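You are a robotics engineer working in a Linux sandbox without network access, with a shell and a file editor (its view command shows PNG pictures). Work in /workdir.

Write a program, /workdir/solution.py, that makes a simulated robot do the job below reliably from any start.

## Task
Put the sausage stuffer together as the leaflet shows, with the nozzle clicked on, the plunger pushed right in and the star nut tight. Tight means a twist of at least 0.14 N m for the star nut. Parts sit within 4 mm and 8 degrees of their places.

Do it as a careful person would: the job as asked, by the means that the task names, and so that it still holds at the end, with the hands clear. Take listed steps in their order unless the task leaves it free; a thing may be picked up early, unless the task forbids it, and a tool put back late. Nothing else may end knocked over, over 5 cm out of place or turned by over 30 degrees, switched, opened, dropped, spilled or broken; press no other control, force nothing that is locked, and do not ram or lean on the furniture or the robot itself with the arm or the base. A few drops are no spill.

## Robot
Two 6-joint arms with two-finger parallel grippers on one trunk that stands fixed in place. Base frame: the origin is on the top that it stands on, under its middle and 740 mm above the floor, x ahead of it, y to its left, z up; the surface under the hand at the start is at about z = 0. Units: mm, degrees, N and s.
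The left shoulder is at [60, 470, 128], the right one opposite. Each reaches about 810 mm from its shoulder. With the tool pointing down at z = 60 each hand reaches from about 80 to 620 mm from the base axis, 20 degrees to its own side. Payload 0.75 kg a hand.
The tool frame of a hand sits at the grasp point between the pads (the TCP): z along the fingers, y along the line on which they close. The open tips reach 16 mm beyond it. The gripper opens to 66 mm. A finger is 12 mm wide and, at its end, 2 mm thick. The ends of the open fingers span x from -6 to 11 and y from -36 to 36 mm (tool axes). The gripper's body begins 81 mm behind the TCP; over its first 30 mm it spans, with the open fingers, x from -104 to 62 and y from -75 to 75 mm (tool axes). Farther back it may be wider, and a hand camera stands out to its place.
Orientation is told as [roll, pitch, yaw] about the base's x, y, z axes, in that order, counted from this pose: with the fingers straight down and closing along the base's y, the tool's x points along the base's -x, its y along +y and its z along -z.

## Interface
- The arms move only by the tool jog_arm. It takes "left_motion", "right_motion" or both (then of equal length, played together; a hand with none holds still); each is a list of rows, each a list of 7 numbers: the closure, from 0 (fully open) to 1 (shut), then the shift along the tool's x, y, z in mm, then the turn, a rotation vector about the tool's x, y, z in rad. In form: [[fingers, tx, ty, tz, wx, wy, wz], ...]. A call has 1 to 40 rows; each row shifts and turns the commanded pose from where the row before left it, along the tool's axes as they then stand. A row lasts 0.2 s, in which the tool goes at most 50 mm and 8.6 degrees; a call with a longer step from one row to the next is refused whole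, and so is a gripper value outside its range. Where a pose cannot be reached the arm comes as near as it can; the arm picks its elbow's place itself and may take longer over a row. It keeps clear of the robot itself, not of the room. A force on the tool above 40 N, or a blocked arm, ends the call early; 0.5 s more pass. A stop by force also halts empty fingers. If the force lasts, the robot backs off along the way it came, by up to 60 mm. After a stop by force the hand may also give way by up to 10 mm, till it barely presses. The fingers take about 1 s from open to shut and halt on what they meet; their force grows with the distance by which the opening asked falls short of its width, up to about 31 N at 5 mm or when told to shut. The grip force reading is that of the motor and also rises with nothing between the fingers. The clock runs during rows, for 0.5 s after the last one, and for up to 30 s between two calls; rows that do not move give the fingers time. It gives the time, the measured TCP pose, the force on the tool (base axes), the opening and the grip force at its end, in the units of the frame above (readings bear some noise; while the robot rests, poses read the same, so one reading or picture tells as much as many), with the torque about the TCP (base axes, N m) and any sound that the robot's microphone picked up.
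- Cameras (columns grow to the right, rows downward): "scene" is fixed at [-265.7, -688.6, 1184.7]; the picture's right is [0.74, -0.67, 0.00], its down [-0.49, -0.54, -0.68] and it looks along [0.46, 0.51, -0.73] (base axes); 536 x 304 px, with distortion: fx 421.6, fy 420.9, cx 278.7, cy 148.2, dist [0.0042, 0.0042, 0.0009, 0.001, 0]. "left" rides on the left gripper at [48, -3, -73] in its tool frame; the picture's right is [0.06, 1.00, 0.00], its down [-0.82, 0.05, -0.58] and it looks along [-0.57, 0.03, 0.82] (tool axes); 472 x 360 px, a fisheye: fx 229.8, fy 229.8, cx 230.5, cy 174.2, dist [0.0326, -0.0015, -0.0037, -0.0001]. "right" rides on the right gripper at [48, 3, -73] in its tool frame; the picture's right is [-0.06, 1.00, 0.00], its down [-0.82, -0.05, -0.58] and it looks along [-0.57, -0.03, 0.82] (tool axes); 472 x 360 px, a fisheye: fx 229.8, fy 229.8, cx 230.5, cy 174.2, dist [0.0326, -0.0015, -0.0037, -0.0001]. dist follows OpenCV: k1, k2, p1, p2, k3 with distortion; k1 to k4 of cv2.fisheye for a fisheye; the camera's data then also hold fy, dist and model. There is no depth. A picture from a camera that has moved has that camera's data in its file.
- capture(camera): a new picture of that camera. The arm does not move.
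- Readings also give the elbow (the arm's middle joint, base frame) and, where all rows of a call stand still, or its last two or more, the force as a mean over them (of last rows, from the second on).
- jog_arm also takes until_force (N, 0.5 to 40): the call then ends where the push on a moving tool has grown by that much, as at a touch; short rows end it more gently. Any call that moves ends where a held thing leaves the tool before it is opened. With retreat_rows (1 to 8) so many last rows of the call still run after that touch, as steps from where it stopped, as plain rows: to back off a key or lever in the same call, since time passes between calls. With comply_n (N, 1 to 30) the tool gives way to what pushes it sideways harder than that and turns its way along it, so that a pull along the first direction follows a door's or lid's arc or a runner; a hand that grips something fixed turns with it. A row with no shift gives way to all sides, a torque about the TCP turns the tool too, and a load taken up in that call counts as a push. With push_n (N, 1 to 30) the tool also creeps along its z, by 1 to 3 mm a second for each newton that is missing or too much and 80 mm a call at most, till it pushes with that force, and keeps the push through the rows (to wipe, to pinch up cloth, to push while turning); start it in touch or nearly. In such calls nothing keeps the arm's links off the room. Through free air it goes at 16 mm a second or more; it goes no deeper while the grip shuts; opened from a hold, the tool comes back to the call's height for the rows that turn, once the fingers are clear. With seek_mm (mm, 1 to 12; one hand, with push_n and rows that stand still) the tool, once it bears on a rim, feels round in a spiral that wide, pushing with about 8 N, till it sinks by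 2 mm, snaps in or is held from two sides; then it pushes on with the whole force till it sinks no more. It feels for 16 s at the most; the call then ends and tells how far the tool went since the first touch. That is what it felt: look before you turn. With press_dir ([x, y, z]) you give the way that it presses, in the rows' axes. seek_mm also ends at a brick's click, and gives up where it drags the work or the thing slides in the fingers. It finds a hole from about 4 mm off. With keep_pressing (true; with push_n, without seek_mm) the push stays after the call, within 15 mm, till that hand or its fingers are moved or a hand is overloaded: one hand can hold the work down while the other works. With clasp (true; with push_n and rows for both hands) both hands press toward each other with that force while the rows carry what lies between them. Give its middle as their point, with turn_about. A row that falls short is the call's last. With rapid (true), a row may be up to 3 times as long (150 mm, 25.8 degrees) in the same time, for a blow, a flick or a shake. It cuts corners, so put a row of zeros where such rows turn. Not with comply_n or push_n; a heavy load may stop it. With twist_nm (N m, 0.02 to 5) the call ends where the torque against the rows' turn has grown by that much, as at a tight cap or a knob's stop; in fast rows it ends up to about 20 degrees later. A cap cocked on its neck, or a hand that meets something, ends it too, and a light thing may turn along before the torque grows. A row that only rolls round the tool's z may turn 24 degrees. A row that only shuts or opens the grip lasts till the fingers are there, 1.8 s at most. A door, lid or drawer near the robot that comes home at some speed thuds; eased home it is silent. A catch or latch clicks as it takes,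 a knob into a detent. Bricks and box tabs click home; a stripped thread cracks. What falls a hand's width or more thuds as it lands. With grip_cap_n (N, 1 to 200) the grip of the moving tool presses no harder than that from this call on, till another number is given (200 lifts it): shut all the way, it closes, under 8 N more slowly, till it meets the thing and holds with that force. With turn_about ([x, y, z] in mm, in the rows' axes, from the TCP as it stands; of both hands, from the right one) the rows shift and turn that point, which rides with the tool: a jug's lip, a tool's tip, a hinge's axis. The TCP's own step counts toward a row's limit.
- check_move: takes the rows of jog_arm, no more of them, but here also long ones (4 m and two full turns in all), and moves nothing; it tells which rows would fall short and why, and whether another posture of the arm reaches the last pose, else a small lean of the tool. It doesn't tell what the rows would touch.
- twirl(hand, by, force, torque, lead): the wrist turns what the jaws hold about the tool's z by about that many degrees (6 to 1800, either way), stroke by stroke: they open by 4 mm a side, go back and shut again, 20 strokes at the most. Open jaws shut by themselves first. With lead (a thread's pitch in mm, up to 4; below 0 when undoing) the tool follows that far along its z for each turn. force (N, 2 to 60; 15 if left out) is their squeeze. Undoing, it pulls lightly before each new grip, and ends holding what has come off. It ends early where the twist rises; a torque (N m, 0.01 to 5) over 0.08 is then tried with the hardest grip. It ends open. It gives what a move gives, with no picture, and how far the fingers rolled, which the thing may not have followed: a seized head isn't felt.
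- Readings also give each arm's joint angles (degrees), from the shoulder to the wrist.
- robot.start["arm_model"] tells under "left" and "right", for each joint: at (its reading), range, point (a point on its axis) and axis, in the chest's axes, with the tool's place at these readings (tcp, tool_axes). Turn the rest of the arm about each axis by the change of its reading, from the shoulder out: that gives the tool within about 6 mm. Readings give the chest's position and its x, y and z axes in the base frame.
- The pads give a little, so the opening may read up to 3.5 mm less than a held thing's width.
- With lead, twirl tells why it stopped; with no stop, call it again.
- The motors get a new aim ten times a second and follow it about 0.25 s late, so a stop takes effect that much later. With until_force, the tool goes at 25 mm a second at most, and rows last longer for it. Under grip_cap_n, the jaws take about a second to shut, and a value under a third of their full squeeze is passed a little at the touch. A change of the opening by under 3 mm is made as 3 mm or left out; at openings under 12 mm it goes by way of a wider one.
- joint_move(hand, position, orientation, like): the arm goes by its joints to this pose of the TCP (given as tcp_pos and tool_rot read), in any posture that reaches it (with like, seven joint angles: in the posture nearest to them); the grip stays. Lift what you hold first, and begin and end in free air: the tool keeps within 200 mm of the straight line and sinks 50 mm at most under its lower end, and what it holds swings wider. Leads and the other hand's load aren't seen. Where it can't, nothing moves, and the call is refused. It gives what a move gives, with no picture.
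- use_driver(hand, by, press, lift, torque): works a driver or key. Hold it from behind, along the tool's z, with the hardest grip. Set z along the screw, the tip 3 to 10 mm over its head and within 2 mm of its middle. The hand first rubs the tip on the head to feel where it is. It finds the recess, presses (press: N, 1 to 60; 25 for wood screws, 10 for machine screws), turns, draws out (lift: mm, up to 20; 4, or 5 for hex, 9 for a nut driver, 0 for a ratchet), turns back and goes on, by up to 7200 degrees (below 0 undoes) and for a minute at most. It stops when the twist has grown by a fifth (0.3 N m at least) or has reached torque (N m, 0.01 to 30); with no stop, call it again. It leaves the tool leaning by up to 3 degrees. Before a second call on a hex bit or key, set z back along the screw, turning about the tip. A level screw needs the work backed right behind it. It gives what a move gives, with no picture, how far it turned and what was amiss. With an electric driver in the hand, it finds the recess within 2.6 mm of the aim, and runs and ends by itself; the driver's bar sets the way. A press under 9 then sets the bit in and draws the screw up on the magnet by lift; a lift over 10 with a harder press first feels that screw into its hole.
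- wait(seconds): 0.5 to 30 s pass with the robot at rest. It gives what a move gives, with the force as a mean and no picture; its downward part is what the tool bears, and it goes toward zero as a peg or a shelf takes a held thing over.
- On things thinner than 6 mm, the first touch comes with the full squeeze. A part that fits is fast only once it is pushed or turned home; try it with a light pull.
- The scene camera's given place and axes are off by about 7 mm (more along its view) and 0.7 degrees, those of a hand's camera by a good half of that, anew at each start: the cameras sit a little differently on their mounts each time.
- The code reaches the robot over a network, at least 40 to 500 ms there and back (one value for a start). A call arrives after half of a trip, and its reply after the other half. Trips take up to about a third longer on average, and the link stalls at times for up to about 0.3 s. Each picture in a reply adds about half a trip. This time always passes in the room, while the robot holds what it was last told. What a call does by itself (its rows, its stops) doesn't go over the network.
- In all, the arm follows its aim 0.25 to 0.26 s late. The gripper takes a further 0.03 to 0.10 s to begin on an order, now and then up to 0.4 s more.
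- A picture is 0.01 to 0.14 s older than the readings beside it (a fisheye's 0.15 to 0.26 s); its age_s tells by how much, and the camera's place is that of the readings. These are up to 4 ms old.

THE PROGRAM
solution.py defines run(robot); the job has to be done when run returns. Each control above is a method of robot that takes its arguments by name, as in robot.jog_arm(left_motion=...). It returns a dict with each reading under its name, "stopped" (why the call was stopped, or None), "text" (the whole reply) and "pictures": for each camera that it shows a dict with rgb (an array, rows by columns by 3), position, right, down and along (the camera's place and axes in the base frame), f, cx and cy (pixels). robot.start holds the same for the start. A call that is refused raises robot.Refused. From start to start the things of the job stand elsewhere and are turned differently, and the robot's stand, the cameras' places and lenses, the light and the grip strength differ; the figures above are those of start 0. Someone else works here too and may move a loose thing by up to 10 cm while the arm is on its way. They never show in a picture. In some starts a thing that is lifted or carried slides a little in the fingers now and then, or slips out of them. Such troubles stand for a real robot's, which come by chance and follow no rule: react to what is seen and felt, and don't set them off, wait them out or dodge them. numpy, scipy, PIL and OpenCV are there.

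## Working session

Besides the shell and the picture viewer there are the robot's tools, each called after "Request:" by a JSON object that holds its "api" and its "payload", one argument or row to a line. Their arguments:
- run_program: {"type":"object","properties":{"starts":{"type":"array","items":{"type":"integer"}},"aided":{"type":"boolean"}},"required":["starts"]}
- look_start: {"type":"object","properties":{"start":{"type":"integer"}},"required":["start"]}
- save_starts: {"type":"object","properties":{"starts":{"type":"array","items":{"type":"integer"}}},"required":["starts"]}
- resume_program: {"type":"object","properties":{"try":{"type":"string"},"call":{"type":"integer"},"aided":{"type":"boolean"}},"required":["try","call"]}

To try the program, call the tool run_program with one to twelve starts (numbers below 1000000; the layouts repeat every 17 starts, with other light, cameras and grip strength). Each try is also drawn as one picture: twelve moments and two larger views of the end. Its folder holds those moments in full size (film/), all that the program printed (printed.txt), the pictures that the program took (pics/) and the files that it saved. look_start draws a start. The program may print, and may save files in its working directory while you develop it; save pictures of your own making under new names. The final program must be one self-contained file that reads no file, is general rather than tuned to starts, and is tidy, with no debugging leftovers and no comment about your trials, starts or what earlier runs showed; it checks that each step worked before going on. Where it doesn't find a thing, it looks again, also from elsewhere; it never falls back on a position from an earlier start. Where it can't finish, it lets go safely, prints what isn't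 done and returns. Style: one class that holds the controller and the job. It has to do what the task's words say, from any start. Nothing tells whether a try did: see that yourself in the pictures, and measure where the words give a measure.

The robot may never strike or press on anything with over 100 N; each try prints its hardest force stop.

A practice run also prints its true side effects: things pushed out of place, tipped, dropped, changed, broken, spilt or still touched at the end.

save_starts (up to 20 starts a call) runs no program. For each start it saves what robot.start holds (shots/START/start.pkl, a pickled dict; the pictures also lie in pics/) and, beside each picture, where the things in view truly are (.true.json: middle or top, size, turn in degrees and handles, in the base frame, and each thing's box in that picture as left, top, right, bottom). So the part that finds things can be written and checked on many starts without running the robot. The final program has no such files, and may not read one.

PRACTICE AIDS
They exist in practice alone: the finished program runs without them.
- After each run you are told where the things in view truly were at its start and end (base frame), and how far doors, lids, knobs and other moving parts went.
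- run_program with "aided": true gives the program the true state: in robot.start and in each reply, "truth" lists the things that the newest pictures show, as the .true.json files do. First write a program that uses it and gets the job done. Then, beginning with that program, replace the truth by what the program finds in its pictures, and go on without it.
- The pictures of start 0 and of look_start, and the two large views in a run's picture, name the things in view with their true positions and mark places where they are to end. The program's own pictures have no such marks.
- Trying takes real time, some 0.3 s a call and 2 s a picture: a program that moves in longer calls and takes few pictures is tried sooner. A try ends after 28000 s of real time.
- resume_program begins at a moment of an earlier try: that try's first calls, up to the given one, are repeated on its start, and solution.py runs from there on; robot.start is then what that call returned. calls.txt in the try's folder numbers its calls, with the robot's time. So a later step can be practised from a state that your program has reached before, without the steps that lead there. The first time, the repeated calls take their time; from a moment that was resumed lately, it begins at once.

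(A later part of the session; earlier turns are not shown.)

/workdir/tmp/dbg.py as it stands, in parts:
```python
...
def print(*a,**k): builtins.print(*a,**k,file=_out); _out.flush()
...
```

```bash
cd /workdir; cat src/a_geo.py src/b_shape.py src/c_things.py
```

```text
"""Puts the sausage stuffer together: barrel, nozzle, plunger, lever and star nut.

The parts are found by fitting outline models to the hand cameras' pictures. The stuffer's base
serves as the calibration target for both arms. Units are mm, degrees, N and s; poses are 4 x 4
matrices in the robot's base frame unless told otherwise.
"""
import itertools
from types import SimpleNamespace as Record

import cv2
import numpy as np
from scipy.spatial import ConvexHull
from scipy.spatial.transform import Rotation

X, Y, Z = np.eye(3)


# ---------------------------------------------------------------- poses

def frame(rotation=np.eye(3), origin=(0, 0, 0)):
    pose = np.eye(4)
    pose[:3, :3], pose[:3, 3] = rotation, origin
    return pose


def shift(x=0.0, y=0.0, z=0.0):
    return frame(origin=(x, y, z))


def twist(step):
    """The pose given by a shift and a rotation vector (rad)."""
    return frame(cv2.Rodrigues(np.array(step[3:], float))[0], step[:3])


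def untwist(pose):
    return np.r_[pose[:3, 3], Rotation.from_matrix(pose[:3, :3]).as_rotvec()]


def turn(axis, degrees):
    return twist(np.r_[0, 0, 0, axis * np.radians(degrees)])


def inv(pose):
    return frame(pose[:3, :3].T, -pose[:3, :3].T @ pose[:3, 3])


def apply(pose, points):
    return np.asarray(points, float) @ pose[:3, :3].T + pose[:3, 3]


def adjoint(pose):
    """Carries a small twist from the pose's own axes into those of its parent."""
    rotation = pose[:3, :3]
    return np.block([[rotation, np.cross(pose[:3, 3], rotation.T).T], [0 * rotation, rotation]])


def unit(vectors):
    return vectors / (np.linalg.norm(vectors, axis=-1, keepdims=True) + 1e-12)


def angle(first, second):
    return np.degrees(np.arccos(np.clip(unit(first) @ unit(second), -1, 1)))


def heading(vector):
    return np.degrees(np.arctan2(vector[1], vector[0]))


def spread(mm, degrees):
    """The covariance of a twist with these deviations (one number, or one for each axis)."""
    return np.diag(np.r_[np.ones(3) * mm, np.ones(3) * np.radians(degrees)] ** 2)


def between(first, second, share):
    return first @ twist(untwist(inv(first) @ second) * share)


# ---------------------------------------------------------------- shapes
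# A shape has `edges` (samples: point, tangent and the normals of the two faces that meet there),
# `rings` (slices of round surfaces: centre, axis, radius, and the normal's axial and radial part),
# `hulls` (the planes of its convex pieces) and `corners` (their points).

SAMPLE_STEP = 2.5


def shape(edges=(), rings=(), corners=()):
    return Record(edges=np.array(edges, float).reshape(-1, 4, 3), rings=np.array(rings, float).reshape(-1, 9),
                  corners=list(corners), hulls=[np.unique(ConvexHull(c).equations.round(6), axis=0) for c in corners])


def edge(start, end, first, second):
    count = max(1, round(np.linalg.norm(end - start) / SAMPLE_STEP))
    return [(start + (end - start) * (k + 0.5) / count, unit(end - start), first, second) for k in range(count)]


def block(corners):
    """A convex solid with flat faces."""
    hull, edges = ConvexHull(corners), []
    for k, (face, neighbours) in enumerate(zip(hull.simplices, hull.neighbors)):
        for other in neighbours[neighbours > k]:
            normals = hull.equations[[k, other], :3]
            if angle(*normals) > 12:
                edges += edge(*hull.points[np.intersect1d(face, hull.simplices[other])], *normals)
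    return shape(edges, corners=[hull.points])


def box(xs, ys, zs):
    return block(list(itertools.product(xs, ys, zs)))


def circle(radius, count=16):
    around = (np.arange(count) + 0.5) * 2 * np.pi / count
    return radius * np.c_[np.cos(around), np.sin(around), 0 * around]


def rim(outline, normal):
    """The mouth of a hole in a face with this normal."""
    outline = np.array(outline, float)
    return shape([e for start, end in zip(outline, np.roll(outline, -1, 0)) for e in edge(start, end, normal, normal)])


def lathe(*profile):
    """A round solid about z, from its (height, radius) pairs in rising order."""
    profile = np.array(profile, float)
    runs = np.diff(profile, axis=0)
    normals = unit(np.c_[-runs[:, 1], runs[:, 0]])
    edges, rings, corners = [], [], []
    for (height, radius), first, second in zip(profile[1:], normals, normals[1:]):
        if angle(first, second) > 30:
            edges += [(radius * out + height * Z, np.cross(Z, out), first[0] * Z + first[1] * out, second[0] * Z + second[1] * out)
                      for out in circle(1, max(12, int(2 * np.pi * radius / SAMPLE_STEP)))]
    for start, run, normal in zip(profile, runs, normals):
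        if normal[1] > 0.3:
            count = max(1, round(run[0] / SAMPLE_STEP))
            rings += [(0, 0, height, *Z, radius, *normal) for height, radius in start + np.outer(np.arange(count) + 0.5, run / count)]
            corners.append(np.concatenate([circle(radius) + height * Z for height, radius in (start, start + run)]))
    return shape(edges, rings, corners)


def moved(body, pose):
    edges, rings = body.edges @ pose[:3, :3].T, body.rings.copy()
    edges[:, 0] += pose[:3, 3]
    rings[:, :3], rings[:, 3:6] = apply(pose, rings[:, :3]), rings[:, 3:6] @ pose[:3, :3].T
    return shape(edges, rings, [apply(pose, c) for c in body.corners])


def gap(body, points):
    """About how far each point lies outside the shape; below zero inside."""
    return np.min([(points @ h[:, :3].T + h[:, 3]).max(1) for h in body.hulls], axis=0)


def joined(*bodies, fused=False):
    """Several shapes as one. Fused ones show no edge where they touch."""
    edges = [b.edges[np.all([gap(o, b.edges[:, 0]) > 0.05 for o in bodies if o is not b], axis=0)] if fused else b.edges
             for b in bodies]
    return shape(np.concatenate(edges), np.concatenate([b.rings for b in bodies]), [c for b in bodies for c in b.corners])


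def outline(body, eye):
    """The samples of a shape that show as edges from this point: points and tangents."""
    points, tangents, first, second = body.edges.transpose(1, 0, 2)
    sight = unit(eye - points)
    facing = np.maximum((first * sight).sum(1), (second * sight).sum(1)) > 0.02
    found = [(points[facing], tangents[facing])]
    centre, axis, (radius, axial, radial) = body.rings[:, :3], body.rings[:, 3:6], body.rings[:, 6:].T[..., None]
    height = ((eye - centre) * axis).sum(1, keepdims=True)
    across = eye - centre - height * axis
    cosine = (radius - height * axial / radial) / np.linalg.norm(across, axis=1, keepdims=True)
    grazed = abs(cosine[:, 0]) < 0.98
    for side in (1, -1):
        out = cosine * unit(across) + side * np.sqrt(np.maximum(1 - cosine ** 2, 0)) * np.cross(axis, unit(across))
        found.append(((centre + radius * out)[grazed], (radial * axis - axial * out)[grazed]))
    return [np.concatenate(column) for column in zip(*found)]


def hidden(body, eye, points, margin):
    """Which of the points the shape, grown by the margin, hides from the eye."""
    result = np.zeros(len(points), bool)
    for hull in body.hulls:
        slope = (points - eye) @ hull[:, :3].T
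        crossing = -(hull[:, :3] @ eye + hull[:, 3] - margin) / np.where(slope == 0, 1e-9, slope)
        enters = np.where(slope < 0, crossing, 0).max(1)
        leaves = np.where(slope >= 0, crossing, np.inf).min(1)
        result |= (enters < leaves) & (enters < 1)
    return result


# ---------------------------------------------------------------- the things
# The base's x runs along the barrel toward the lever's post. Each long part has its x the same way
# as it lies on the base, but the lever, whose x runs from its hole to its handle.

ALONG_X = turn(Y, 90)
BORE_Y, BORE_Z = -17.2, 65.3
STUD = np.array([128.5, 53.0, 91.0])
POST_TOP = 72.5
BOARD_TOP = 17.7


def cradle(xs, ys, slot, floor, top, bevel):
    """A plate that stands on the board, with a slot about the barrel's axis."""
    ears = [block([(x, y, z) for x in xs for y, z in ((end, floor), (end, top), (BORE_Y + side * slot, floor),
                                                      (BORE_Y + side * slot, top - bevel), (BORE_Y + side * (slot + bevel), top))])
            for side, end in zip((-1, 1), ys)]
    return joined(box(xs, ys, (BOARD_TOP, floor)), *ears, fused=True)


def finger(side):
    """A finger's hull in tool axes when the grip is shut."""
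    corners = [(-0.8, 0.1, 16), (8.1, 0.1, 16), (-0.8, 1.5, 16), (8.1, 1.5, 16), (-6.5, 0, 0), (11.4, 0, 0),
               (-25, 7, -53), (19.5, 5.8, -38), (23, 20.6, -41), (27, 6.6, -56), (27, 24, -56), (-25, 24, -56),
               (-25, 8, -81), (-25, 30, -81), (27, 8, -81), (27, 30, -81)]
    return block(np.array(corners) * (1, side, 1))


FINGERS = {side: finger(side) for side in (1, -1)}
GRIPPER_BODY = box((-40, 62), (-75, 75), (-200, -81))
FINGER_POINTS = FINGERS[1].edges[::2, 0]
BODY_POINTS = np.array([(x, y, z) for x in np.linspace(-104, 62, 9) for y in np.linspace(-75, 75, 9) for z in (-81, -111)]
                       + [(x, y, -62) for x in (35, 62) for y in (-15, 0, 15)])
SHAPES = {
    "base": joined(
        box((-161, 161), (-81.5, 80.3), (0, BOARD_TOP)),
        cradle((-136.6, -128.5), (-50.8, 16.4), 13.0, 53.3, 85.4, 3.8),
        cradle((-19.2, -10.9), (-60.8, 26.4), 28.9, 37.5, 77.4, 4.1),
        cradle((43.2, 55.3), (-78.8, 10.7), 9.1, 56.2, 72.6, 2.6),
        moved(lathe((BOARD_TOP, 0), (BOARD_TOP, 17.7), (22.5, 17.7), (22.5, 11), (POST_TOP, 11), (POST_TOP, 3.8),
                    (STUD[2], 3.8), (STUD[2], 0)), shift(*STUD[:2]))),
    "barrel": moved(joined(
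        lathe((-78, 0), (-78, 10), (-76, 11.9), (-63.5, 11.9), (-63.5, 14), (-62, 14), (-62, 11.9), (-52, 11.9), (-52, 25.6),
              (-49.7, 28), (47, 28), (47, 33), (53, 33), (53, 28), (78, 28), (78, 0)),
        rim(circle(8, 20) - 78 * Z, -Z), rim(circle(25, 60) + 78 * Z, Z)), ALONG_X),
    "nozzle": moved(lathe((-42.5, 0), (-42.5, 8), (-1.3, 10), (18, 17.2), (42.5, 17.2), (42.5, 0)), ALONG_X),
    "plunger": joined(
        moved(lathe((-108, 0), (-108, 19.5), (-103.7, 23.5), (-82, 23.5), (-82, 0)), ALONG_X),
        box((-82, 108), (-8.2, 8.2), (-8, 8)),
        moved(lathe((8, 3.7), (23, 3.7), (26, 2), (26, 0)), shift(91.5))),
    "lever": joined(
        block([(x, side * y, z) for x, y in ((-124.5, 8), (-120.5, 12), (62, 12)) for side in (1, -1) for z in (-3, 3)]),
        box((62, 124.5), (-10.4, 10.4), (-7, 7)),
        *[rim(np.array(points) + side * 3 * Z, side * Z) for side in (1, -1) for points in (
            circle(4, 10) - 111.2 * X, [(-47.4, -4.2, 0), (-15.4, -4.2, 0), (-15.4, 4.2, 0), (-47.4, 4.2, 0)])]),
    "leaflet": block([(x, y, z) for x in (-215, 215) for y, z in ((0, 0), (40, 0), (165, 268), (193, 250))]),
    "nut": joined(
        block([apply(turn(Z, 60 * k + side * 7), (15.8, 0, z)) for k in range(6) for side in (1, -1) for z in (-2, 11)]),
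        lathe((-11, 0), (-11, 8), (-2, 8))),
}
```

```bash
cd /workdir; cat src/c_vision.py src/c_find.py
```

```text
# ---------------------------------------------------------------- pictures

def project(view, points):
    """The pixels of points given in the camera's axes."""
    k = view.lens["dist"]
    radius = np.hypot(points[..., 0], points[..., 1]) + 1e-9
    off_axis = np.arctan2(radius, points[..., 2])
    square = np.minimum(off_axis, 1.45) ** 2
    scale = off_axis * (1 + square * (k[0] + square * (k[1] + square * (k[2] + square * k[3])))) / radius
    return points[..., :2] * scale[..., None] * (view.lens["f"], view.lens["fy"]) + (view.lens["cx"], view.lens["cy"])


def sample(image, pixels, outside=0):
    """Reads an image between its pixels; `pixels` is an array of rows by columns by 2."""
    return cv2.remap(image, pixels.astype(np.float32), None, cv2.INTER_LINEAR, borderValue=(outside,) * 4)


def make_view(picture):
    """A picture as brightness, redness and blueness, with its camera's pose as read."""
    logs = np.log(cv2.GaussianBlur(picture["rgb"].astype(np.float32), (0, 0), 0.7) + 12)
    colour = np.dstack([logs.mean(2), logs[..., 0] - logs[..., 1], logs[..., 2] - logs[..., 1]])
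    axes = Rotation.from_matrix(np.array([picture["right"], picture["down"], picture["along"]]).T).as_matrix()
    blocked = np.ones(colour.shape[:2], np.uint8)
    blocked[3:-3, 3:-3] = 0
    return Record(lens=picture, colour=colour, contrast=colour * np.float32([1, 2, 2]), blocked=blocked,
                  read=frame(axes, picture["position"]), edge_maps=None, tones=None)


def block_out(view, body, pose, pixels):
    """Marks where a shape covers the picture, with a border of so many pixels."""
    cover, into = np.zeros_like(view.blocked), inv(view.pose) @ pose
    for corners in body.corners:
        facets = apply(into, corners[ConvexHull(corners).simplices])
        shares = np.linspace(0, 1, 8, endpoint=False)[:, None]
        borders = facets[:, :, None] + shares * (np.roll(facets, -1, 1) - facets)[:, :, None]
        for border in borders.reshape(len(facets), -1, 3):
            if border[:, 2].max() > 0:
                border[:, 2] = np.maximum(border[:, 2], 0)
                cv2.fillPoly(cover, [np.round(project(view, border)).astype(np.int32)], 1)
    view.blocked |= cv2.dilate(cover, cv2.getStructuringElement(cv2.MORPH_ELLIPSE, (2 * pixels + 1,) * 2))


def seen_edges(view, body, pose, hiders):
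    """The edge samples that the view should show: points, pixels, normals and weights."""
    into = inv(view.pose) @ pose
    eye = inv(into)[:3, 3]
    points, tangents = outline(body, eye)
    pixels = project(view, apply(into, points))
    keep = sample(view.blocked, pixels[None], 1)[0] == 0
    keep[keep] = ~hidden(body, eye, points[keep], -0.35)
    for other, place in hiders:
        relative = inv(place) @ pose
        keep[keep] = ~hidden(other, apply(relative, eye), apply(relative, points[keep]), 0.7)
    points, pixels = points[keep], pixels[keep]
    along = (project(view, apply(into, points + 0.1 * tangents[keep])) - pixels) * 10 * SAMPLE_STEP
    return Record(points=points, pixels=pixels, normals=unit(along[:, ::-1] * (1, -1)), into=into,
                  weights=np.minimum(np.linalg.norm(along, axis=1) / 4, 1.5))


def strength(step):
    """How surely a step of this contrast is an edge, from 0 to 1."""
    return step ** 2 / (step ** 2 + 0.1 ** 2)


def edge_terms(view, body, pose, hiders, reach):
    """Matches a shape's edges to the picture, looking about `reach` pixels to their sides.

    Gives the normal equations for a twist of the pose, the weight of the edges that were found and
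    that of all edges in view.
    """
    seen = seen_edges(view, body, pose, hiders)
    if len(seen.points) < 8:
        return np.zeros((6, 6)), np.zeros(6), 0.0, 0.0
    offsets = np.arange(-int(2.5 * reach) - 2, int(2.5 * reach) + 2.1, 0.5)
    lines = seen.pixels[:, None] + offsets[:, None] * seen.normals[:, None]
    aside = seen.normals[:, None, ::-1] * (1, -1)
    profiles = sum(sample(view.contrast, lines + k * aside) for k in (-1, 0, 1)) / 3
    steps = np.linalg.norm(profiles[:, 4:] - profiles[:, :-4], axis=2)
    before, middle, after = steps[:, :-2], steps[:, 1:-1], steps[:, 2:]
    peaks = (middle >= before) & (middle > after) & (sample(view.blocked, lines, 1)[:, 3:-3] == 0)
    places = offsets[3:-3] + 0.25 * np.clip((before - after) / np.minimum(before + after - 2 * middle, -1e-6), -1, 1)
    scores = peaks * strength(middle) * np.exp(-0.5 * (places / reach) ** 2)
    best = np.arange(len(scores)), scores.argmax(1)
    weights = scores[best] * seen.weights
    slopes = np.stack([((project(view, apply(seen.into, seen.points + 0.05 * axis)) - seen.pixels) * seen.normals).sum(1) / 0.05
                       for axis in (X, Y, Z)], axis=1)
    slopes = np.c_[slopes, np.cross(seen.points, slopes)]
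    weighted = slopes.T * weights / (1.5 * reach) ** 2
    return weighted @ slopes, weighted @ places[best], weights.sum(), seen.weights.sum()


def fit(body, pose, views, hiders, prior, reaches=(4, 3, 2, 1.5, 1, 1, 1)):
    """Fits a shape's pose to its edges in the views, each of whose cameras may be off by its slack.

    `prior` is the covariance of the given pose in its own axes. The result has the pose, the share
    of the edges that were found (`support`), their `weight` and the pose's `information`.
    """
    start, own = pose, np.zeros((len(views), 6))
    for reach in reaches:
        information, pull, terms, found, total = np.zeros((6, 6)), np.zeros(6), [], 0.0, 1e-9
        for view, offset in zip(views, own):
            matrix, vector, weight, size = edge_terms(view, body, pose @ twist(offset), hiders, reach)
            carry = adjoint(inv(pose) @ view.pose)
            slack = carry @ view.slack @ carry.T
            give = np.linalg.inv(np.eye(6) + matrix @ slack)
            terms.append((slack, give @ matrix, give @ (vector + matrix @ offset)))
            information, pull, found, total = information + terms[-1][1], pull + terms[-1][2], found + weight, total + size
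        stiffness = np.linalg.inv(prior)
        step = np.linalg.solve(information + stiffness, pull - stiffness @ untwist(inv(start) @ pose))
        pose = pose @ twist(step)
        own = [slack @ (vector - matrix @ step) for slack, matrix, vector in terms]
    return Record(pose=pose, support=found / total, weight=found, information=(information + information.T) / 2)


def edge_maps(view):
    """For eight directions, how much of an edge runs across that direction near each pixel."""
    if view.edge_maps is None:
        right, down = (cv2.Sobel(view.contrast, -1, *order) / 4 for order in ((1, 0), (0, 1)))
        maps = np.array([strength(np.linalg.norm(right * np.cos(a) + down * np.sin(a), axis=2)) for a in np.arange(8) * np.pi / 8])
        maps = np.array([cv2.GaussianBlur(m, (0, 0), 1.2) for m in maps - 0.7 * np.roll(maps, 4, axis=0)])
        view.edge_maps = np.where(view.blocked, 0.15, maps)
    return view.edge_maps


def best_match(body, pose, views, hiders, doubt):
    """Of many poses scattered about the given one, with the covariance `doubt`, the one that matches best."""
    chance = np.random.default_rng(0)
    for scale in (1.2, 0.4):
        steps = np.r_[np.zeros((1, 6)), chance.multivariate_normal(np.zeros(6), doubt * scale ** 2, 1500, check_valid="ignore")]
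        trials = np.tile(np.eye(4), (len(steps), 1, 1))
        trials[:, :3, :3], trials[:, :3, 3] = Rotation.from_rotvec(steps[:, 3:]).as_matrix(), steps[:, :3]
        trials, scores = pose @ trials, np.zeros(len(steps))
        for view in views:
            seen, maps = seen_edges(view, body, pose, hiders), edge_maps(view)
            pick = slice(None, None, len(seen.points) // 250 + 1)
            into = inv(view.pose) @ trials
            pixels = project(view, seen.points[pick] @ into[:, :3, :3].transpose(0, 2, 1) + into[:, None, :3, 3])
            pixels = np.clip(np.round(pixels).astype(int), 0, np.array(maps.shape[:0:-1]) - 1)
            bins = np.round(np.arctan2(*seen.normals[pick].T[::-1]) * 8 / np.pi).astype(int) % 8
            scores += maps[bins, pixels[..., 1], pixels[..., 0]] @ seen.weights[pick] * pick.step
        pose = trials[np.argmax(scores)]
    return pose


def match(body, pose, views, hiders, doubt):
    """Finds a shape near a pose that is known only roughly."""
    fits = [fit(body, best_match(body, pose, views, hiders, doubt), views, hiders, doubt),
            fit(body, pose, views, hiders, doubt, (9, 7, 5, 4, 3, 2, 1.5, 1, 1, 1))]
    return max(fits, key=lambda result: result.weight * result.support)


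# ---------------------------------------------------------------- searching the table

CELL = 3.0
TABLE = np.stack(np.meshgrid(np.arange(30, 721, CELL), np.arange(-600, 661, CELL)), axis=-1)

# For each thing, slices of its shape: the tone, the slice's height in the shape, and how much the
# same tone just outside the slice speaks against it.
LOOKS = {
    "base": (("board", 15, 1.0), ("red", 45, 0.0)),
    "leaflet": (("white", 3, 1.0),),
    "barrel": (("steel", 0, 1.0),),
    "nozzle": (("white", 0, 1.0),),
    "plunger": (("cream", 0, 1.0),),
    "lever": (("red", 0, 1.0), ("board", 5, 0.5)),
    "nut": (("black", 4, 1.5),),
}


def ramp(values, low, high):
    return np.clip((values - low) / (high - low), 0, 1)


def tones(view):
    """How well each pixel suits each material, judged against the bare table around it."""
    if view.tones is None:
        colour = view.colour
        bare = (abs(colour[..., 1:] - (0.14, -0.22)) < 0.11).all(2) & (view.blocked == 0) & (colour[..., 0] > 4.2)
        usual = np.median(colour[bare], axis=0) if bare.sum() > 500 else np.float32([4.95, 0.14, -0.22])
        bare = (bare & (abs(colour - usual) < (0.4, 0.07, 0.07)).all(2)).astype(np.float32)[..., None]
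        sums = cv2.GaussianBlur(np.dstack([bare * (colour - usual), bare]), (0, 0), 22)
        light, red, blue = (colour - usual - sums[..., :3] / (sums[..., 3:] + 0.03)).transpose(2, 0, 1)
        view.tones = {
            "red": ramp(red + blue, 0.35, 0.6),
            "board": ramp(red + 0.3 * blue, 0.08, 0.18) * ramp(-light, 0.1, 0.3),
            "white": ramp(light, 0.05, 0.25) * ramp(blue - red, 0.1, 0.22),
            "steel": ramp(blue - red, 0.03, 0.15) * ramp(light, -1.3, -0.9) * ramp(-light, -0.45, -0.25),
            "cream": ramp(light - 1.5 * blue - red, 0.08, 0.25) * ramp(-red, -0.09, -0.04) * ramp(-blue, -0.12, -0.06),
            "black": ramp(-light, 0.7, 1.1) * ramp(-red, -0.3, -0.15),
            "table": ramp(-abs(red), -0.14, -0.08) * ramp(-abs(blue), -0.14, -0.08) * ramp(light, -0.7, -0.45),
        }
    return view.tones


def top_view(view, tone, height, hiders):
    """A tone as it lies in a level plane over the table; zero where the view doesn't show it."""
    points = np.dstack([TABLE, np.full(TABLE.shape[:2], height)])
    image = (tones(view)[tone] * (view.blocked == 0)).astype(np.float32)
    plan = sample(image, project(view, apply(inv(view.pose), points)))
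    for body, pose in hiders:
        lit = plan > 0.05
        plan[lit] *= ~hidden(body, apply(inv(pose), view.pose[:3, 3]), apply(inv(pose), points[lit]), 4.0)
    return plan


def candidates(views, name, height, hiders, count=2):
    """The likeliest level poses of a thing at this height, by its tones: (score, pose) pairs."""
    body, layers = SHAPES[name], []
    size = int(np.linalg.norm(np.concatenate(body.corners)[:, :2], axis=1).max() / CELL) + 6
    grid = np.stack(np.meshgrid(*[np.arange(-size, size + 1) * CELL] * 2), axis=-1).reshape(-1, 2)
    for tone, level, against in LOOKS[name]:
        distance = gap(body, np.c_[grid, np.full(len(grid), level)]).reshape(2 * size + 1, -1)
        inside, halo = distance < -1, (distance > 5) & (distance < 14) & (cv2.dilate(np.uint8(distance < 0), np.ones((11, 11))) > 0)
        plan = np.max([top_view(view, tone, height + level, hiders) for view in views], axis=0)
        layers.append((plan, np.float32(inside / inside.sum() - against * halo / halo.sum())))
    yaws = {"nut": (0, 30), "leaflet": range(-108, -71, 3)}.get(name, range(0, 360, 6))
    scores = np.array([sum(cv2.filter2D(plan, -1, cv2.warpAffine(kernel, cv2.getRotationMatrix2D((size, size), -yaw, 1), kernel.shape),
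                                        borderType=cv2.BORDER_CONSTANT) for plan, kernel in layers) for yaw in yaws]) / len(layers)
    found = []
    for _ in range(count):
        k, row, column = np.unravel_index(scores.argmax(), scores.shape)
        found.append((scores[k, row, column], shift(*TABLE[row, column], height) @ turn(Z, yaws[k])))
        alike = abs((np.array(yaws) - yaws[k] + 180) % 360 - 180) < 60
        scores[alike, max(row - 12, 0):row + 13, max(column - 12, 0):column + 13] = -1
    return found
```

```bash
cd /workdir; cat src/d_arm.py src/e_motion.py src/f_look.py; cat tmp/dbg.py tmp/x2.py tmp/dev.py
```

```text
# ---------------------------------------------------------------- the arms

SIDE = {"left": 1, "right": -1}
OTHER = {"left": "right", "right": "left"}
SHOULDER = {"left": np.array([60.0, 470, 128]), "right": np.array([60.0, -470, 128])}
LINKS = (((0, 0, 0), Z), ((0, 0, 0), Y), ((60, 0, 300), Y), ((0, 0, 200), Z), ((0, 0, 100), Y), ((0, 0, 199.7), Z))
JOINT_RANGE = np.array([[-60, -60, 22, -120, 12, -165], [73, 66, 143, 120, 122, 165]])
JOINT_PLAY = np.array([0.12, 0.55, 0.28, 0.12, 0.12, 0.12])    # how far friction holds a joint behind its aim
OPENING = 66.0
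# The calibration's numbers: each arm's joint offsets and camera mount, then the base's pose.
UNCALIBRATED = np.diag(np.r_[np.tile(np.r_[np.radians([1.5, 0.7, 0.8, 2.5, 2, 2]) ** 2, np.diag(spread(4, 0.35))], 2),
                             np.diag(spread((300, 300, 0.5), (0.1, 0.1, 30)))])
WOBBLE = spread(0.7, 0.2)    # what the calibration leaves unexplained in a camera's pose
HAND_CAMERA = shift(48, 0, -73) @ turn(Y, -35)


def chain(hand, joints):
    """The tool's pose at these joint angles, and the twist (per rad) of each joint."""
    pose, twists = frame(origin=SHOULDER[hand]), []
    for (offset, axis), value in zip(LINKS, joints):
        axis = -SIDE[hand] * axis if axis[2] else axis
        pose = pose @ shift(*offset) @ turn(axis, value)
        axis = pose[:3, :3] @ axis
        twists.append(np.r_[np.cross(pose[:3, 3], axis), axis])
    return pose, np.array(twists).T


def joints_for(hand, pose):
    """The joint angles, elbow up, that bring the tool to this pose or as near as they can."""
    upper, fore, crank = np.hypot(60, 300), 300.0, np.arctan2(60, 300)
    wrist = apply(pose, (0, 0, -199.7)) - SHOULDER[hand]
    bend = np.arccos(np.clip((wrist @ wrist - upper ** 2 - fore ** 2) / (2 * upper * fore), -1, 1))
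    lean = np.arctan2(np.hypot(*wrist[:2]), wrist[2]) - np.arctan2(fore * np.sin(bend), upper + fore * np.cos(bend))
    waist = np.arctan2(wrist[1], wrist[0])
    rest = (turn(Z, np.degrees(waist)) @ turn(Y, np.degrees(lean + bend)))[:3, :3].T @ pose[:3, :3]
    sign = -SIDE[hand]
    return np.degrees([sign * waist, lean - crank, bend + crank, sign * np.arctan2(rest[1, 2], rest[0, 2]),
                       np.arccos(np.clip(rest[2, 2], -1, 1)), sign * np.arctan2(rest[2, 1], -rest[2, 0])])


def joint_room(hand, pose):
    """Degrees left to the nearest joint limit at this pose; below zero if it is out of reach."""
    joints = joints_for(hand, pose)
    return min((joints - JOINT_RANGE[0]).min(), (JOINT_RANGE[1] - joints).min())


def upright(origin, yaw=0.0, lean=0.0):
    """A tool pose with the fingers down, facing `yaw`, and leaning them that way by `lean`."""
    return frame(origin=origin) @ turn(Z, yaw) @ turn(Y, 180 - lean)


def looking_at(target, distance, yaw, slant, roll=0.0):
    """The tool pose whose camera sees the target from that far, `slant` off the vertical."""
    return upright(target, yaw, slant) @ turn(Z, roll) @ shift(z=-distance) @ inv(HAND_CAMERA)


# ---------------------------------------------------------------- the controller and the job

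class Assembler:
    """Drives both arms, keeps track of the things on the table and does the job."""

    def __init__(self, robot):
        self.robot = robot
        self.reading = robot.start
        self.arms = {hand: Record(closure=0.0, lag=np.zeros(6), offsets=np.zeros(6), mount=np.eye(4),
                                  bias=np.eye(4), load=None, grip=None) for hand in SIDE}
        self.sightings = []
        self.doubt = UNCALIBRATED
        self.places = {}

    # ------------------------------------------------------------ moving

    def joints(self, hand):
        rotation = Rotation.from_euler("xyz", self.reading[hand + "_tool_rot"], degrees=True).as_matrix()
        return joints_for(hand, frame(rotation, self.reading[hand + "_tcp_pos"]) @ turn(Y, 180))

    def tool(self, hand):
        """Where the tool truly is, as far as the calibration knows."""
        arm = self.arms[hand]
        return arm.bias @ chain(hand, self.joints(hand) + arm.offsets)[0]

    def joints_at(self, hand, pose):
        """What the joints read when the tool truly is at this pose."""
        arm = self.arms[hand]
        return joints_for(hand, inv(arm.bias) @ pose) - arm.offsets

    def drive(self, hand, aims, **options):
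        """Aims the joints at each of these angles in turn, one row each."""
        arm, start = self.arms[hand], self.joints(hand)
        poses = [chain(hand, aim)[0] for aim in (start + arm.lag, *aims)]
        rows = [[arm.closure, *map(float, untwist(inv(first) @ second))] for first, second in zip(poses, poses[1:])]
        for first in range(0, len(rows), 40):
            self.reading = self.robot.jog_arm(**{hand + "_motion": rows[first:first + 40]}, **options)
            if self.reading["stopped"]:
                break
        arm.lag = np.zeros(6) if self.reading["stopped"] else aims[-1] - self.joints(hand)

    def glide(self, hand, goal, straight=True, speed=30.0):
        """One eased move through free air, at up to `speed` mm a row, with the friction taken up."""
        arm, here = self.arms[hand], self.tool(hand)
        start, end = self.joints(hand), self.joints_at(hand, goal)

        def path(shares):
            if straight:
                return np.array([self.joints_at(hand, between(here, goal, share)) for share in shares])
            return start + np.outer(shares, end - start)

        poses = [chain(hand, joints)[0] for joints in path(np.linspace(0, 1, 7))]
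        steps = np.array([untwist(inv(first) @ second) for first, second in zip(poses, poses[1:])])
        rows = 9.5 * max(np.linalg.norm(steps[:, :3], axis=1).max() / speed,
                         np.linalg.norm(steps[:, 3:], axis=1).max() / np.radians(min(7.0, speed / 3)))
        aims = path(0.5 - 0.5 * np.cos(np.linspace(0, np.pi, int(rows) + 2)))
        lag, lags = arm.lag, []
        for step in np.diff(aims, axis=0):
            wanted = np.where(abs(step) > 0.03, np.sign(step) * JOINT_PLAY, np.clip(lag, -JOINT_PLAY, JOINT_PLAY))
            lag = lag + np.clip(wanted - lag, -1.5, 1.5)
            lags.append(lag)
        self.drive(hand, aims[1:] + lags)
        arm.lag = np.clip(arm.lag, -JOINT_PLAY, JOINT_PLAY)

    def settle(self, hand, goal, point=(0, 0, 0), within=(1.0, 1.0), tries=10):
        """Nudges the joints till a point of the tool is at its goal, within so many mm level and in height.

        The shoulder, which sticks the most, is left alone while the other joints can make up for it.
        """
        arm = self.arms[hand]
        for _ in range(tries):
            here, joints = self.tool(hand), self.joints(hand)
            miss = apply(goal, point) - apply(here, point)
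            twisted = untwist(goal @ inv(here))[3:]
            if np.hypot(*miss[:2]) < within[0] and abs(miss[2]) < within[1] and np.degrees(np.linalg.norm(twisted)) < 1.2:
                return True
            weights = np.r_[1, 1, within[0] / within[1], 60, 60, 60]
            effect = adjoint(shift(*-apply(here, point))) @ chain(hand, joints)[1] * weights[:, None]
            step = np.degrees(np.linalg.lstsq(effect, np.r_[miss, twisted] * weights, rcond=1e-4)[0])
            if abs(step[1]) < 0.6:
                step = np.degrees(np.linalg.lstsq(effect * [1, 0, 1, 1, 1, 1], np.r_[miss, twisted] * weights, rcond=1e-4)[0])
            step = np.clip(step, -3, 3)
            lag = np.where(abs(step) > 0.04, 0.4 * arm.lag + 0.6 * np.sign(step) * JOINT_PLAY, arm.lag)
            self.drive(hand, [joints + lag + 0.85 * step])
            arm.lag = np.clip(arm.lag, -JOINT_PLAY, JOINT_PLAY)
        return False

    def clearance(self, hand, pose, width, but=None):
        """How far the hand at this pose, opened so wide, and its load stay from the table and the things."""
        arm = self.arms[hand]
        points = np.concatenate([FINGER_POINTS + (0, width / 2, 0), (FINGER_POINTS + (0, width / 2, 0)) * (1, -1, 1), BODY_POINTS]
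                                + ([apply(arm.grip, SHAPES[arm.load].edges[::3, 0])] if arm.load else []))
        points = apply(pose, points)
        least = points[:, 2].min()
        for body, place in self.hiders(but):
            local, corners = apply(inv(place), points), np.concatenate(body.corners)
            near = ((local > corners.min(0) - 60) & (local < corners.max(0) + 60)).all(1)
            if near.any():
                least = min(least, gap(body, local[near]).min())
        return least

    def travel(self, hand, goal):
        """Goes to a pose in free air, over the top of whatever is in the way."""
        arm = self.arms[hand]
        arm.bias = np.eye(4)
        here, width = self.tool(hand), self.reading[hand + "_grip_width"]
        wanted = min(30, *[self.clearance(hand, pose, width) - 3 for pose in (here, goal)])
        routes = []
        for height in (0, 140, 180, 220, 260, 300):
            stops = [here, *[shift(z=height - pose[2, 3]) @ pose for pose in (here, goal) if pose[2, 3] < height - 10], goal]
            joints = [self.joints_at(hand, stop) for stop in stops]
            clear = min(self.clearance(hand, chain(hand, first + (second - first) * share + arm.offsets)[0], width)
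                        for first, second in zip(joints, joints[1:]) for share in np.arange(1, 12) / 12)
            routes.append((min(clear, wanted), -height, stops))
            if clear >= wanted:
                break
        for stop in max(routes, key=lambda route: route[:2])[2][1:]:
            self.glide(hand, stop, straight=False, speed=25.0 if arm.load else 40.0)

    def park(self, hand):
        self.travel(hand, upright((300, SIDE[hand] * 440, 260)))

    # ------------------------------------------------------------ looking

    def hiders(self, but=None):
        """The things that stand in known places, as (shape, pose) pairs."""
        return [(SHAPES[name], pose) for name, pose in self.places.items() if name != but]

    def hand_shapes(self, hand):
        tool, half = self.tool(hand), self.reading[hand + "_grip_width"] / 2
        return [(FINGERS[side], tool @ shift(y=side * half)) for side in (1, -1)]

    def camera_model(self, view):
        """The camera's pose by the calibration, and how the calibration's numbers move it."""
        arm = self.arms[view.hand]
        tool, twists = chain(view.hand, view.joints + arm.offsets)
        pose = tool @ inv(chain(view.hand, view.joints)[0]) @ view.read @ arm.mount
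        effect = np.zeros((6, 30))
        first = 0 if view.hand == "left" else 12
        effect[:, first:first + 12] = np.c_[adjoint(inv(pose)) @ twists, np.eye(6)]
        effect[:, 24:] = -adjoint(inv(pose) @ self.places.get("base", np.eye(4)))
        return pose, effect

    def calibrate(self):
        """Fits the joints' offsets, the cameras' mounts and the base's pose to all sightings of the base."""
        prior = np.linalg.inv(UNCALIBRATED)
        for round_ in range(4):
            base = self.places["base"]
            level = shift(*base[:2, 3]) @ turn(Z, heading(base[:, 0]))
            state = np.r_[np.concatenate([np.r_[np.radians(arm.offsets), untwist(arm.mount)] for arm in self.arms.values()]),
                          untwist(inv(level) @ base)]
            information, pull = prior.copy(), -prior @ state
            for view in self.sightings:
                pose, effect = self.camera_model(view)
                miss = untwist(inv(pose) @ base @ view.from_base)
                weight = view.certainty / (1 + (round_ > 0) * miss @ view.certainty @ miss / 20)
                information, pull = information + effect.T @ weight @ effect, pull + effect.T @ weight @ miss
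            step = np.linalg.solve(information, pull)
            for arm, part in zip(self.arms.values(), step[:24].reshape(2, 12)):
                arm.offsets, arm.mount = arm.offsets + np.degrees(part[:6]), arm.mount @ twist(part[6:])
            self.places["base"] = base @ twist(step[24:])
        self.doubt = np.linalg.inv(information)

    def snap(self, hand):
        """A picture from a hand at rest, with its camera's pose by the calibration."""
        self.reading = self.robot.wait(seconds=0.5)
        view = make_view(self.robot.capture(camera=hand)["pictures"][hand])
        view.hand, view.joints = hand, self.joints(hand)
        view.pose, effect = self.camera_model(view)
        view.slack = effect @ self.doubt @ effect.T + WOBBLE
        view.mount = inv(self.tool(hand)) @ self.arms[hand].bias @ view.pose
        for body, pose in self.hand_shapes(hand):
            block_out(view, body, inv(self.arms[hand].bias) @ pose, 4)
        for body, pose in self.hand_shapes(OTHER[hand]) + [(GRIPPER_BODY, self.tool(OTHER[hand]))]:
            block_out(view, body, pose, 3)
        return view

    def sight_base(self, view, learn=True):
        """Corrects a view's pose by the base's edges in it, and tells whether they were found."""
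        base, slack = self.places["base"], view.slack
        carry = adjoint(inv(base) @ view.pose)
        view.slack = np.zeros((6, 6))
        found = match(SHAPES["base"], base, [view], self.hiders("base"), carry @ slack @ carry.T * 2)
        view.slack = slack
        self.note('base', view, found)
        if found.support < 0.5 or found.weight < 40:
            return False
        information = carry.T @ found.information @ carry
        view.from_base = inv(found.pose) @ view.pose
        view.certainty = np.linalg.inv(np.eye(6) + information @ WOBBLE) @ information
        view.slack = np.linalg.inv(information + np.linalg.inv(slack)) + spread(0.2, 0.05)
        if learn:
            self.sightings.append(view)
            self.calibrate()
        view.pose = self.places["base"] @ view.from_base
        return True

    def viewpoint(self, hand, target, distance, yaw=None, slant=30.0, roll=0.0):
        """The reachable, clear tool pose that comes nearest to the wanted view of a point."""
        radial = heading(target - SHOULDER[hand])
        yaw = radial if yaw is None else yaw
        options = sorted(itertools.product(range(-180, 180, 15), range(0, 61, 10), (1.0, 1.2, 1.45, 1.8)),
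                         key=lambda o: abs(o[0]) / 40 + abs(o[1] - slant) / 20 + (o[2] - 1) * 5)
        for swing, lean, farther in options:
            pose = looking_at(target, distance * farther, yaw + swing, lean, roll)
            if joint_room(hand, pose) > 4 and self.clearance(hand, pose, OPENING) > 30:
                return pose
        raise RuntimeError("there is no way to look at a place")

    def look(self, hand, target, distance, yaw=None, slant=30.0, roll=0.0):
        """Goes to see a point, and takes a picture."""
        self.travel(hand, self.viewpoint(hand, np.array(target, float), distance, yaw, slant, roll))
        view = self.snap(hand)
        if "base" in self.places:
            self.sight_base(view)
        return view

    def find_base(self):
        """Finds the base, and calibrates each arm by looking at it from many sides."""
        for hand in SIDE:
            self.park(hand)
        for hand, spot, yaw in (("left", (430, 60), -25), ("right", (430, 0), 25), ("left", (450, 220), 0), ("right", (450, -160), 0)):
            view = self.look(hand, (*spot, 0), 370, yaw, 30)
            slack, view.slack = view.slack, np.zeros((6, 6))
            fits = [match(SHAPES["base"], pose, [view], [], spread((6, 6, 12), (3, 3, 2))) for _, pose in candidates([view], "base", 0, [])]
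            best = max(fits, key=lambda found: found.weight * found.support)
            if best.support > 0.6 and best.weight > 100:
                self.places["base"] = best.pose
                view.slack = WOBBLE
                self.sight_base(view)
                break
            self.park(hand)
        else:
            raise RuntimeError("the base was not found")
        for hand in (hand, OTHER[hand]):
            for along, distance, swing, slant, roll in ((0, 330, 0, 40, 0), (40, 280, -45, 30, 0), (70, 240, 40, 35, 15), (90, 220, 0, 15, -20),
                                                        (60, 240, 10, 55, 20), (70, 220, -25, 45, -25), (50, 250, 60, 20, 0)):
                target = apply(self.places["base"], (-SIDE[hand] * along, -10, 40))
                self.look(hand, target, distance, heading(target - SHOULDER[hand]) + SIDE[hand] * (swing + 20), slant, roll)
            self.park(hand)

import pickle, time as _time
np.set_printoptions(suppress=True,linewidth=200,precision=1)
def dd(T): return untwist(T)*[1,1,1,57.3,57.3,57.3]
import builtins
_out=open('dbg.txt','w')
def print(*a,**k): builtins.print(*a,**k,file=_out); _out.flush()
class Dev(Assembler):
    log=[]
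    def note(s,tag,view=None,found=None,*more):
        if tag=='base': print('  base#%d %s sup %.2f w %d'%(view.n,view.hand,found.support,found.weight),dd(inv(s.places['base'])@found.pose)); view.found=found
        else: print('%.0fs'%s.reading['time_s'],tag,*[x for x in (view,found,*more) if x is not None])
    def snap(s,hand):
        v=super().snap(hand); v.n=len(s.log); v.reading={k:x for k,x in s.reading.items() if k!='pictures'}; v.places=dict(s.places)
        v.arms=pickle.loads(pickle.dumps(s.arms)); s.log.append(v); return v
    def drive(s,hand,aims,**k):
        super().drive(hand,aims,**k)
        if s.reading['stopped']: print('STOPPED',hand,s.reading['stopped'],s.reading[hand+'_force'])
        t=s.reading['text']
        extra=[l for l in t.split('\n') if not l.startswith(('time_s','left_','right_','chest','left joints','right joints'))]
        if extra: print('   TEXT',extra)
    def dump(s):
        for v in s.log: v.colour=v.contrast=v.edge_maps=v.tones=None
        pickle.dump(dict(views=s.log,places=s.places,arms=s.arms,truth=s.robot.start.get('truth')),open('log.pkl','wb'))
def run(robot):
    a=Dev(robot); t=_time.process_time()
    try:
        a.find_base()
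        print(a.places['base'][:3,3],heading(a.places['base'][:,0]),_time.process_time()-t)
        for h,arm in a.arms.items(): print(h,arm.offsets,dd(arm.mount))
        for h,spots in(('left',((200,190),(230,400),(470,340))),('right',((220,-90),(460,-270)))):
            for sp in spots: a.look(h,(*sp,0),330,None,20).tag='survey'
            for g in (0.,.6):
                a.arms[h].closure=g; a.drive(h,[a.joints(h)]*6); a.snap(h).tag='fing'
            a.arms[h].closure=0.
            a.park(h)
    finally: a.dump()
import sys,pickle,glob,time
sys.path.insert(0,'/workdir/tmp')
from mont import mont
ORDER=['a_geo','b_shape','c_things','c_vision','c_find','d_arm','e_motion','f_look','g_job']
import os
for _f in ORDER:
    if os.path.exists(f'/workdir/src/{_f}.py') and _f<'e': exec(compile(open(f'/workdir/src/{_f}.py').read(),_f,'exec'))
exec(compile(''.join(open(f'/workdir/src/{_f}.py').read() for _f in ORDER if _f>='e' and os.path.exists(f'/workdir/src/{_f}.py')),'cls','exec'))
np.set_printoptions(suppress=True,linewidth=200,precision=2)
def draw(view,items,s=2,gamma=.75,hiders=(),mask=True,crop=None):
    im=cv2.resize(np.ascontiguousarray(view.lens['rgb'][:,:,::-1]),None,fx=s,fy=s,interpolation=cv2.INTER_CUBIC)
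    im=(255*(im/255.)**gamma).astype(np.uint8)
    if mask:
        b=cv2.resize(view.blocked,None,fx=s,fy=s,interpolation=cv2.INTER_NEAREST); im[(b-cv2.erode(b,np.ones((2,2))))>0]=(255,0,255)
    for k,(m,T) in enumerate(items):
        v=seen_edges(view,m,T,[it for j,it in enumerate(items) if j!=k]+list(hiders))
        for p in v.pixels: cv2.circle(im,tuple(np.round(((p+.5)*s-.5)*16).astype(int)),int(6+2*s),[(0,255,0),(255,255,0),(0,255,255),(255,128,0)][k%4],-1,cv2.LINE_AA,4)
    if crop is not None:
        c,r=crop; c=project(view,apply(inv(view.pose),c)); r=np.ones(2,int)*r
        x,y=np.clip(c,r,np.array([472,360])-r).astype(int); im=im[(y-r[1])*s:(y+r[1])*s,(x-r[0])*s:(x+r[0])*s]
    return np.ascontiguousarray(im[::-1,::-1])
def readpose(r,h): return frame(Rotation.from_euler('xyz',r[h+'_tool_rot'],degrees=True).as_matrix(),r[h+'_tcp_pos'])@turn(Y,180)
def dd(T): return untwist(T)*[1,1,1,57.3,57.3,57.3]
```

View /workdir/start0/pics/000_scene.png

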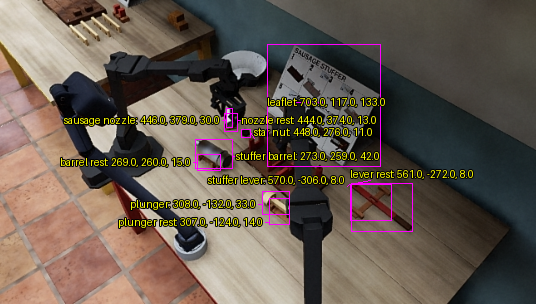

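```bash
cd /workdir; ls shots/0 shots/0/pics pics | head -40; python3 -c "
import json
d=json.load(open('shots/0/pics/000_scene.true.json'))
print(json.dumps(d)[:3000])
"; cat tmp/mont.py
```

```text
pics:

shots/0:
pics
start.pkl

shots/0/pics:
000_left.json
000_left.png
000_left.true.json
000_right.json
000_right.png
000_right.true.json
000_scene.json
000_scene.png
000_scene.true.json
{"time_s": 0.0, "things": [{"name": "stuffer barrel", "centre": [273.0, 259.0, 42.0], "size": [66.0, 66.0, 156.0], "yaw": 10.0, "tilt": 90, "foot_top_z": [5.0, 79.0], "box": [195, 139, 232, 168]}, {"name": "plunger", "centre": [308.0, -132.0, 33.0], "size": [216.0, 48.0, 50.0], "yaw": -83.0, "tilt": 0, "foot_top_z": [8.0, 58.0], "box": [262, 191, 289, 214]}, {"name": "stuffer lever", "centre": [570.0, -306.0, 8.0], "size": [249.0, 24.0, 14.0], "yaw": -90.0, "tilt": 0, "foot_top_z": [0.0, 16.0], "box": [351, 183, 412, 231]}, {"name": "sausage nozzle", "centre": [446.0, 379.0, 30.0], "size": [34.0, 34.0, 85.0], "yaw": -141.0, "tilt": 90, "foot_top_z": [13.0, 47.0], "box": [226, 108, 232, 127]}, {"name": "star nut", "centre": [448.0, 276.0, 11.0], "size": [32.0, 32.0, 22.0], "yaw": 154.0, "tilt": 0, "foot_top_z": [0.0, 22.0], "box": [241, 129, 250, 137]}, {"name": "plunger rest", "centre": [307.0, -124.0, 14.0], "size": [140.0, 44.0, 29.0], "yaw": -83.0, "tilt": 0, "foot_top_z": [0.0, 29.0], "box": [269, 198, 289, 224]}, {"name": "barrel rest", "centre": [269.0, 260.0, 15.0], "size": [100.0, 70.0, 31.0], "yaw": -80.0, "tilt": 0, "foot_top_z": [0.0, 31.0], "box": [197, 154, 220, 170]}, {"name": "nozzle rest", "centre": [444.0, 374.0, 13.0], "size": [80.0, 48.0, 27.0], "yaw": -121.0, "tilt": 0, "foot_top_z": [0.0, 27.0], "box": [224, 113, 237, 131]}, {"name": "lever rest", "centre": [561.0, -272.0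, 8.0], "size": [180.0, 50.0, 16.0], "yaw": 180.0, "tilt": 0, "foot_top_z": [0.0, 16.0], "box": [350, 184, 391, 220]}, {"name": "leaflet", "centre": [703.0, 117.0, 133.0], "size": [420.0, 193.0, 265.0], "yaw": -89.0, "tilt": 0, "foot_top_z": [0.0, 265.0], "box": [267, 44, 380, 166]}]}
import sys,cv2,numpy as np
def mont(files,out,cols=2,scale=1.0,gamma=1.0):
    ims=[cv2.imread(f) if isinstance(f,str) else f for f in files]
    ims=[cv2.resize(i,None,fx=scale,fy=scale,interpolation=cv2.INTER_CUBIC) for i in ims]
    h=max(i.shape[0] for i in ims); w=max(i.shape[1] for i in ims)
    rows=(len(ims)+cols-1)//cols
    M=np.zeros((rows*h,cols*w,3),np.uint8)
    for k,i in enumerate(ims):
        M[k//cols*h:k//cols*h+i.shape[0],k%cols*w:k%cols*w+i.shape[1]]=i
    if gamma!=1: M=(255*(M/255.)**gamma).astype(np.uint8)
    cv2.imwrite(out,M)
if __name__=='__main__':
    mont(sys.argv[5:],sys.argv[1],int(sys.argv[2]),float(sys.argv[3]),float(sys.argv[4]))
```

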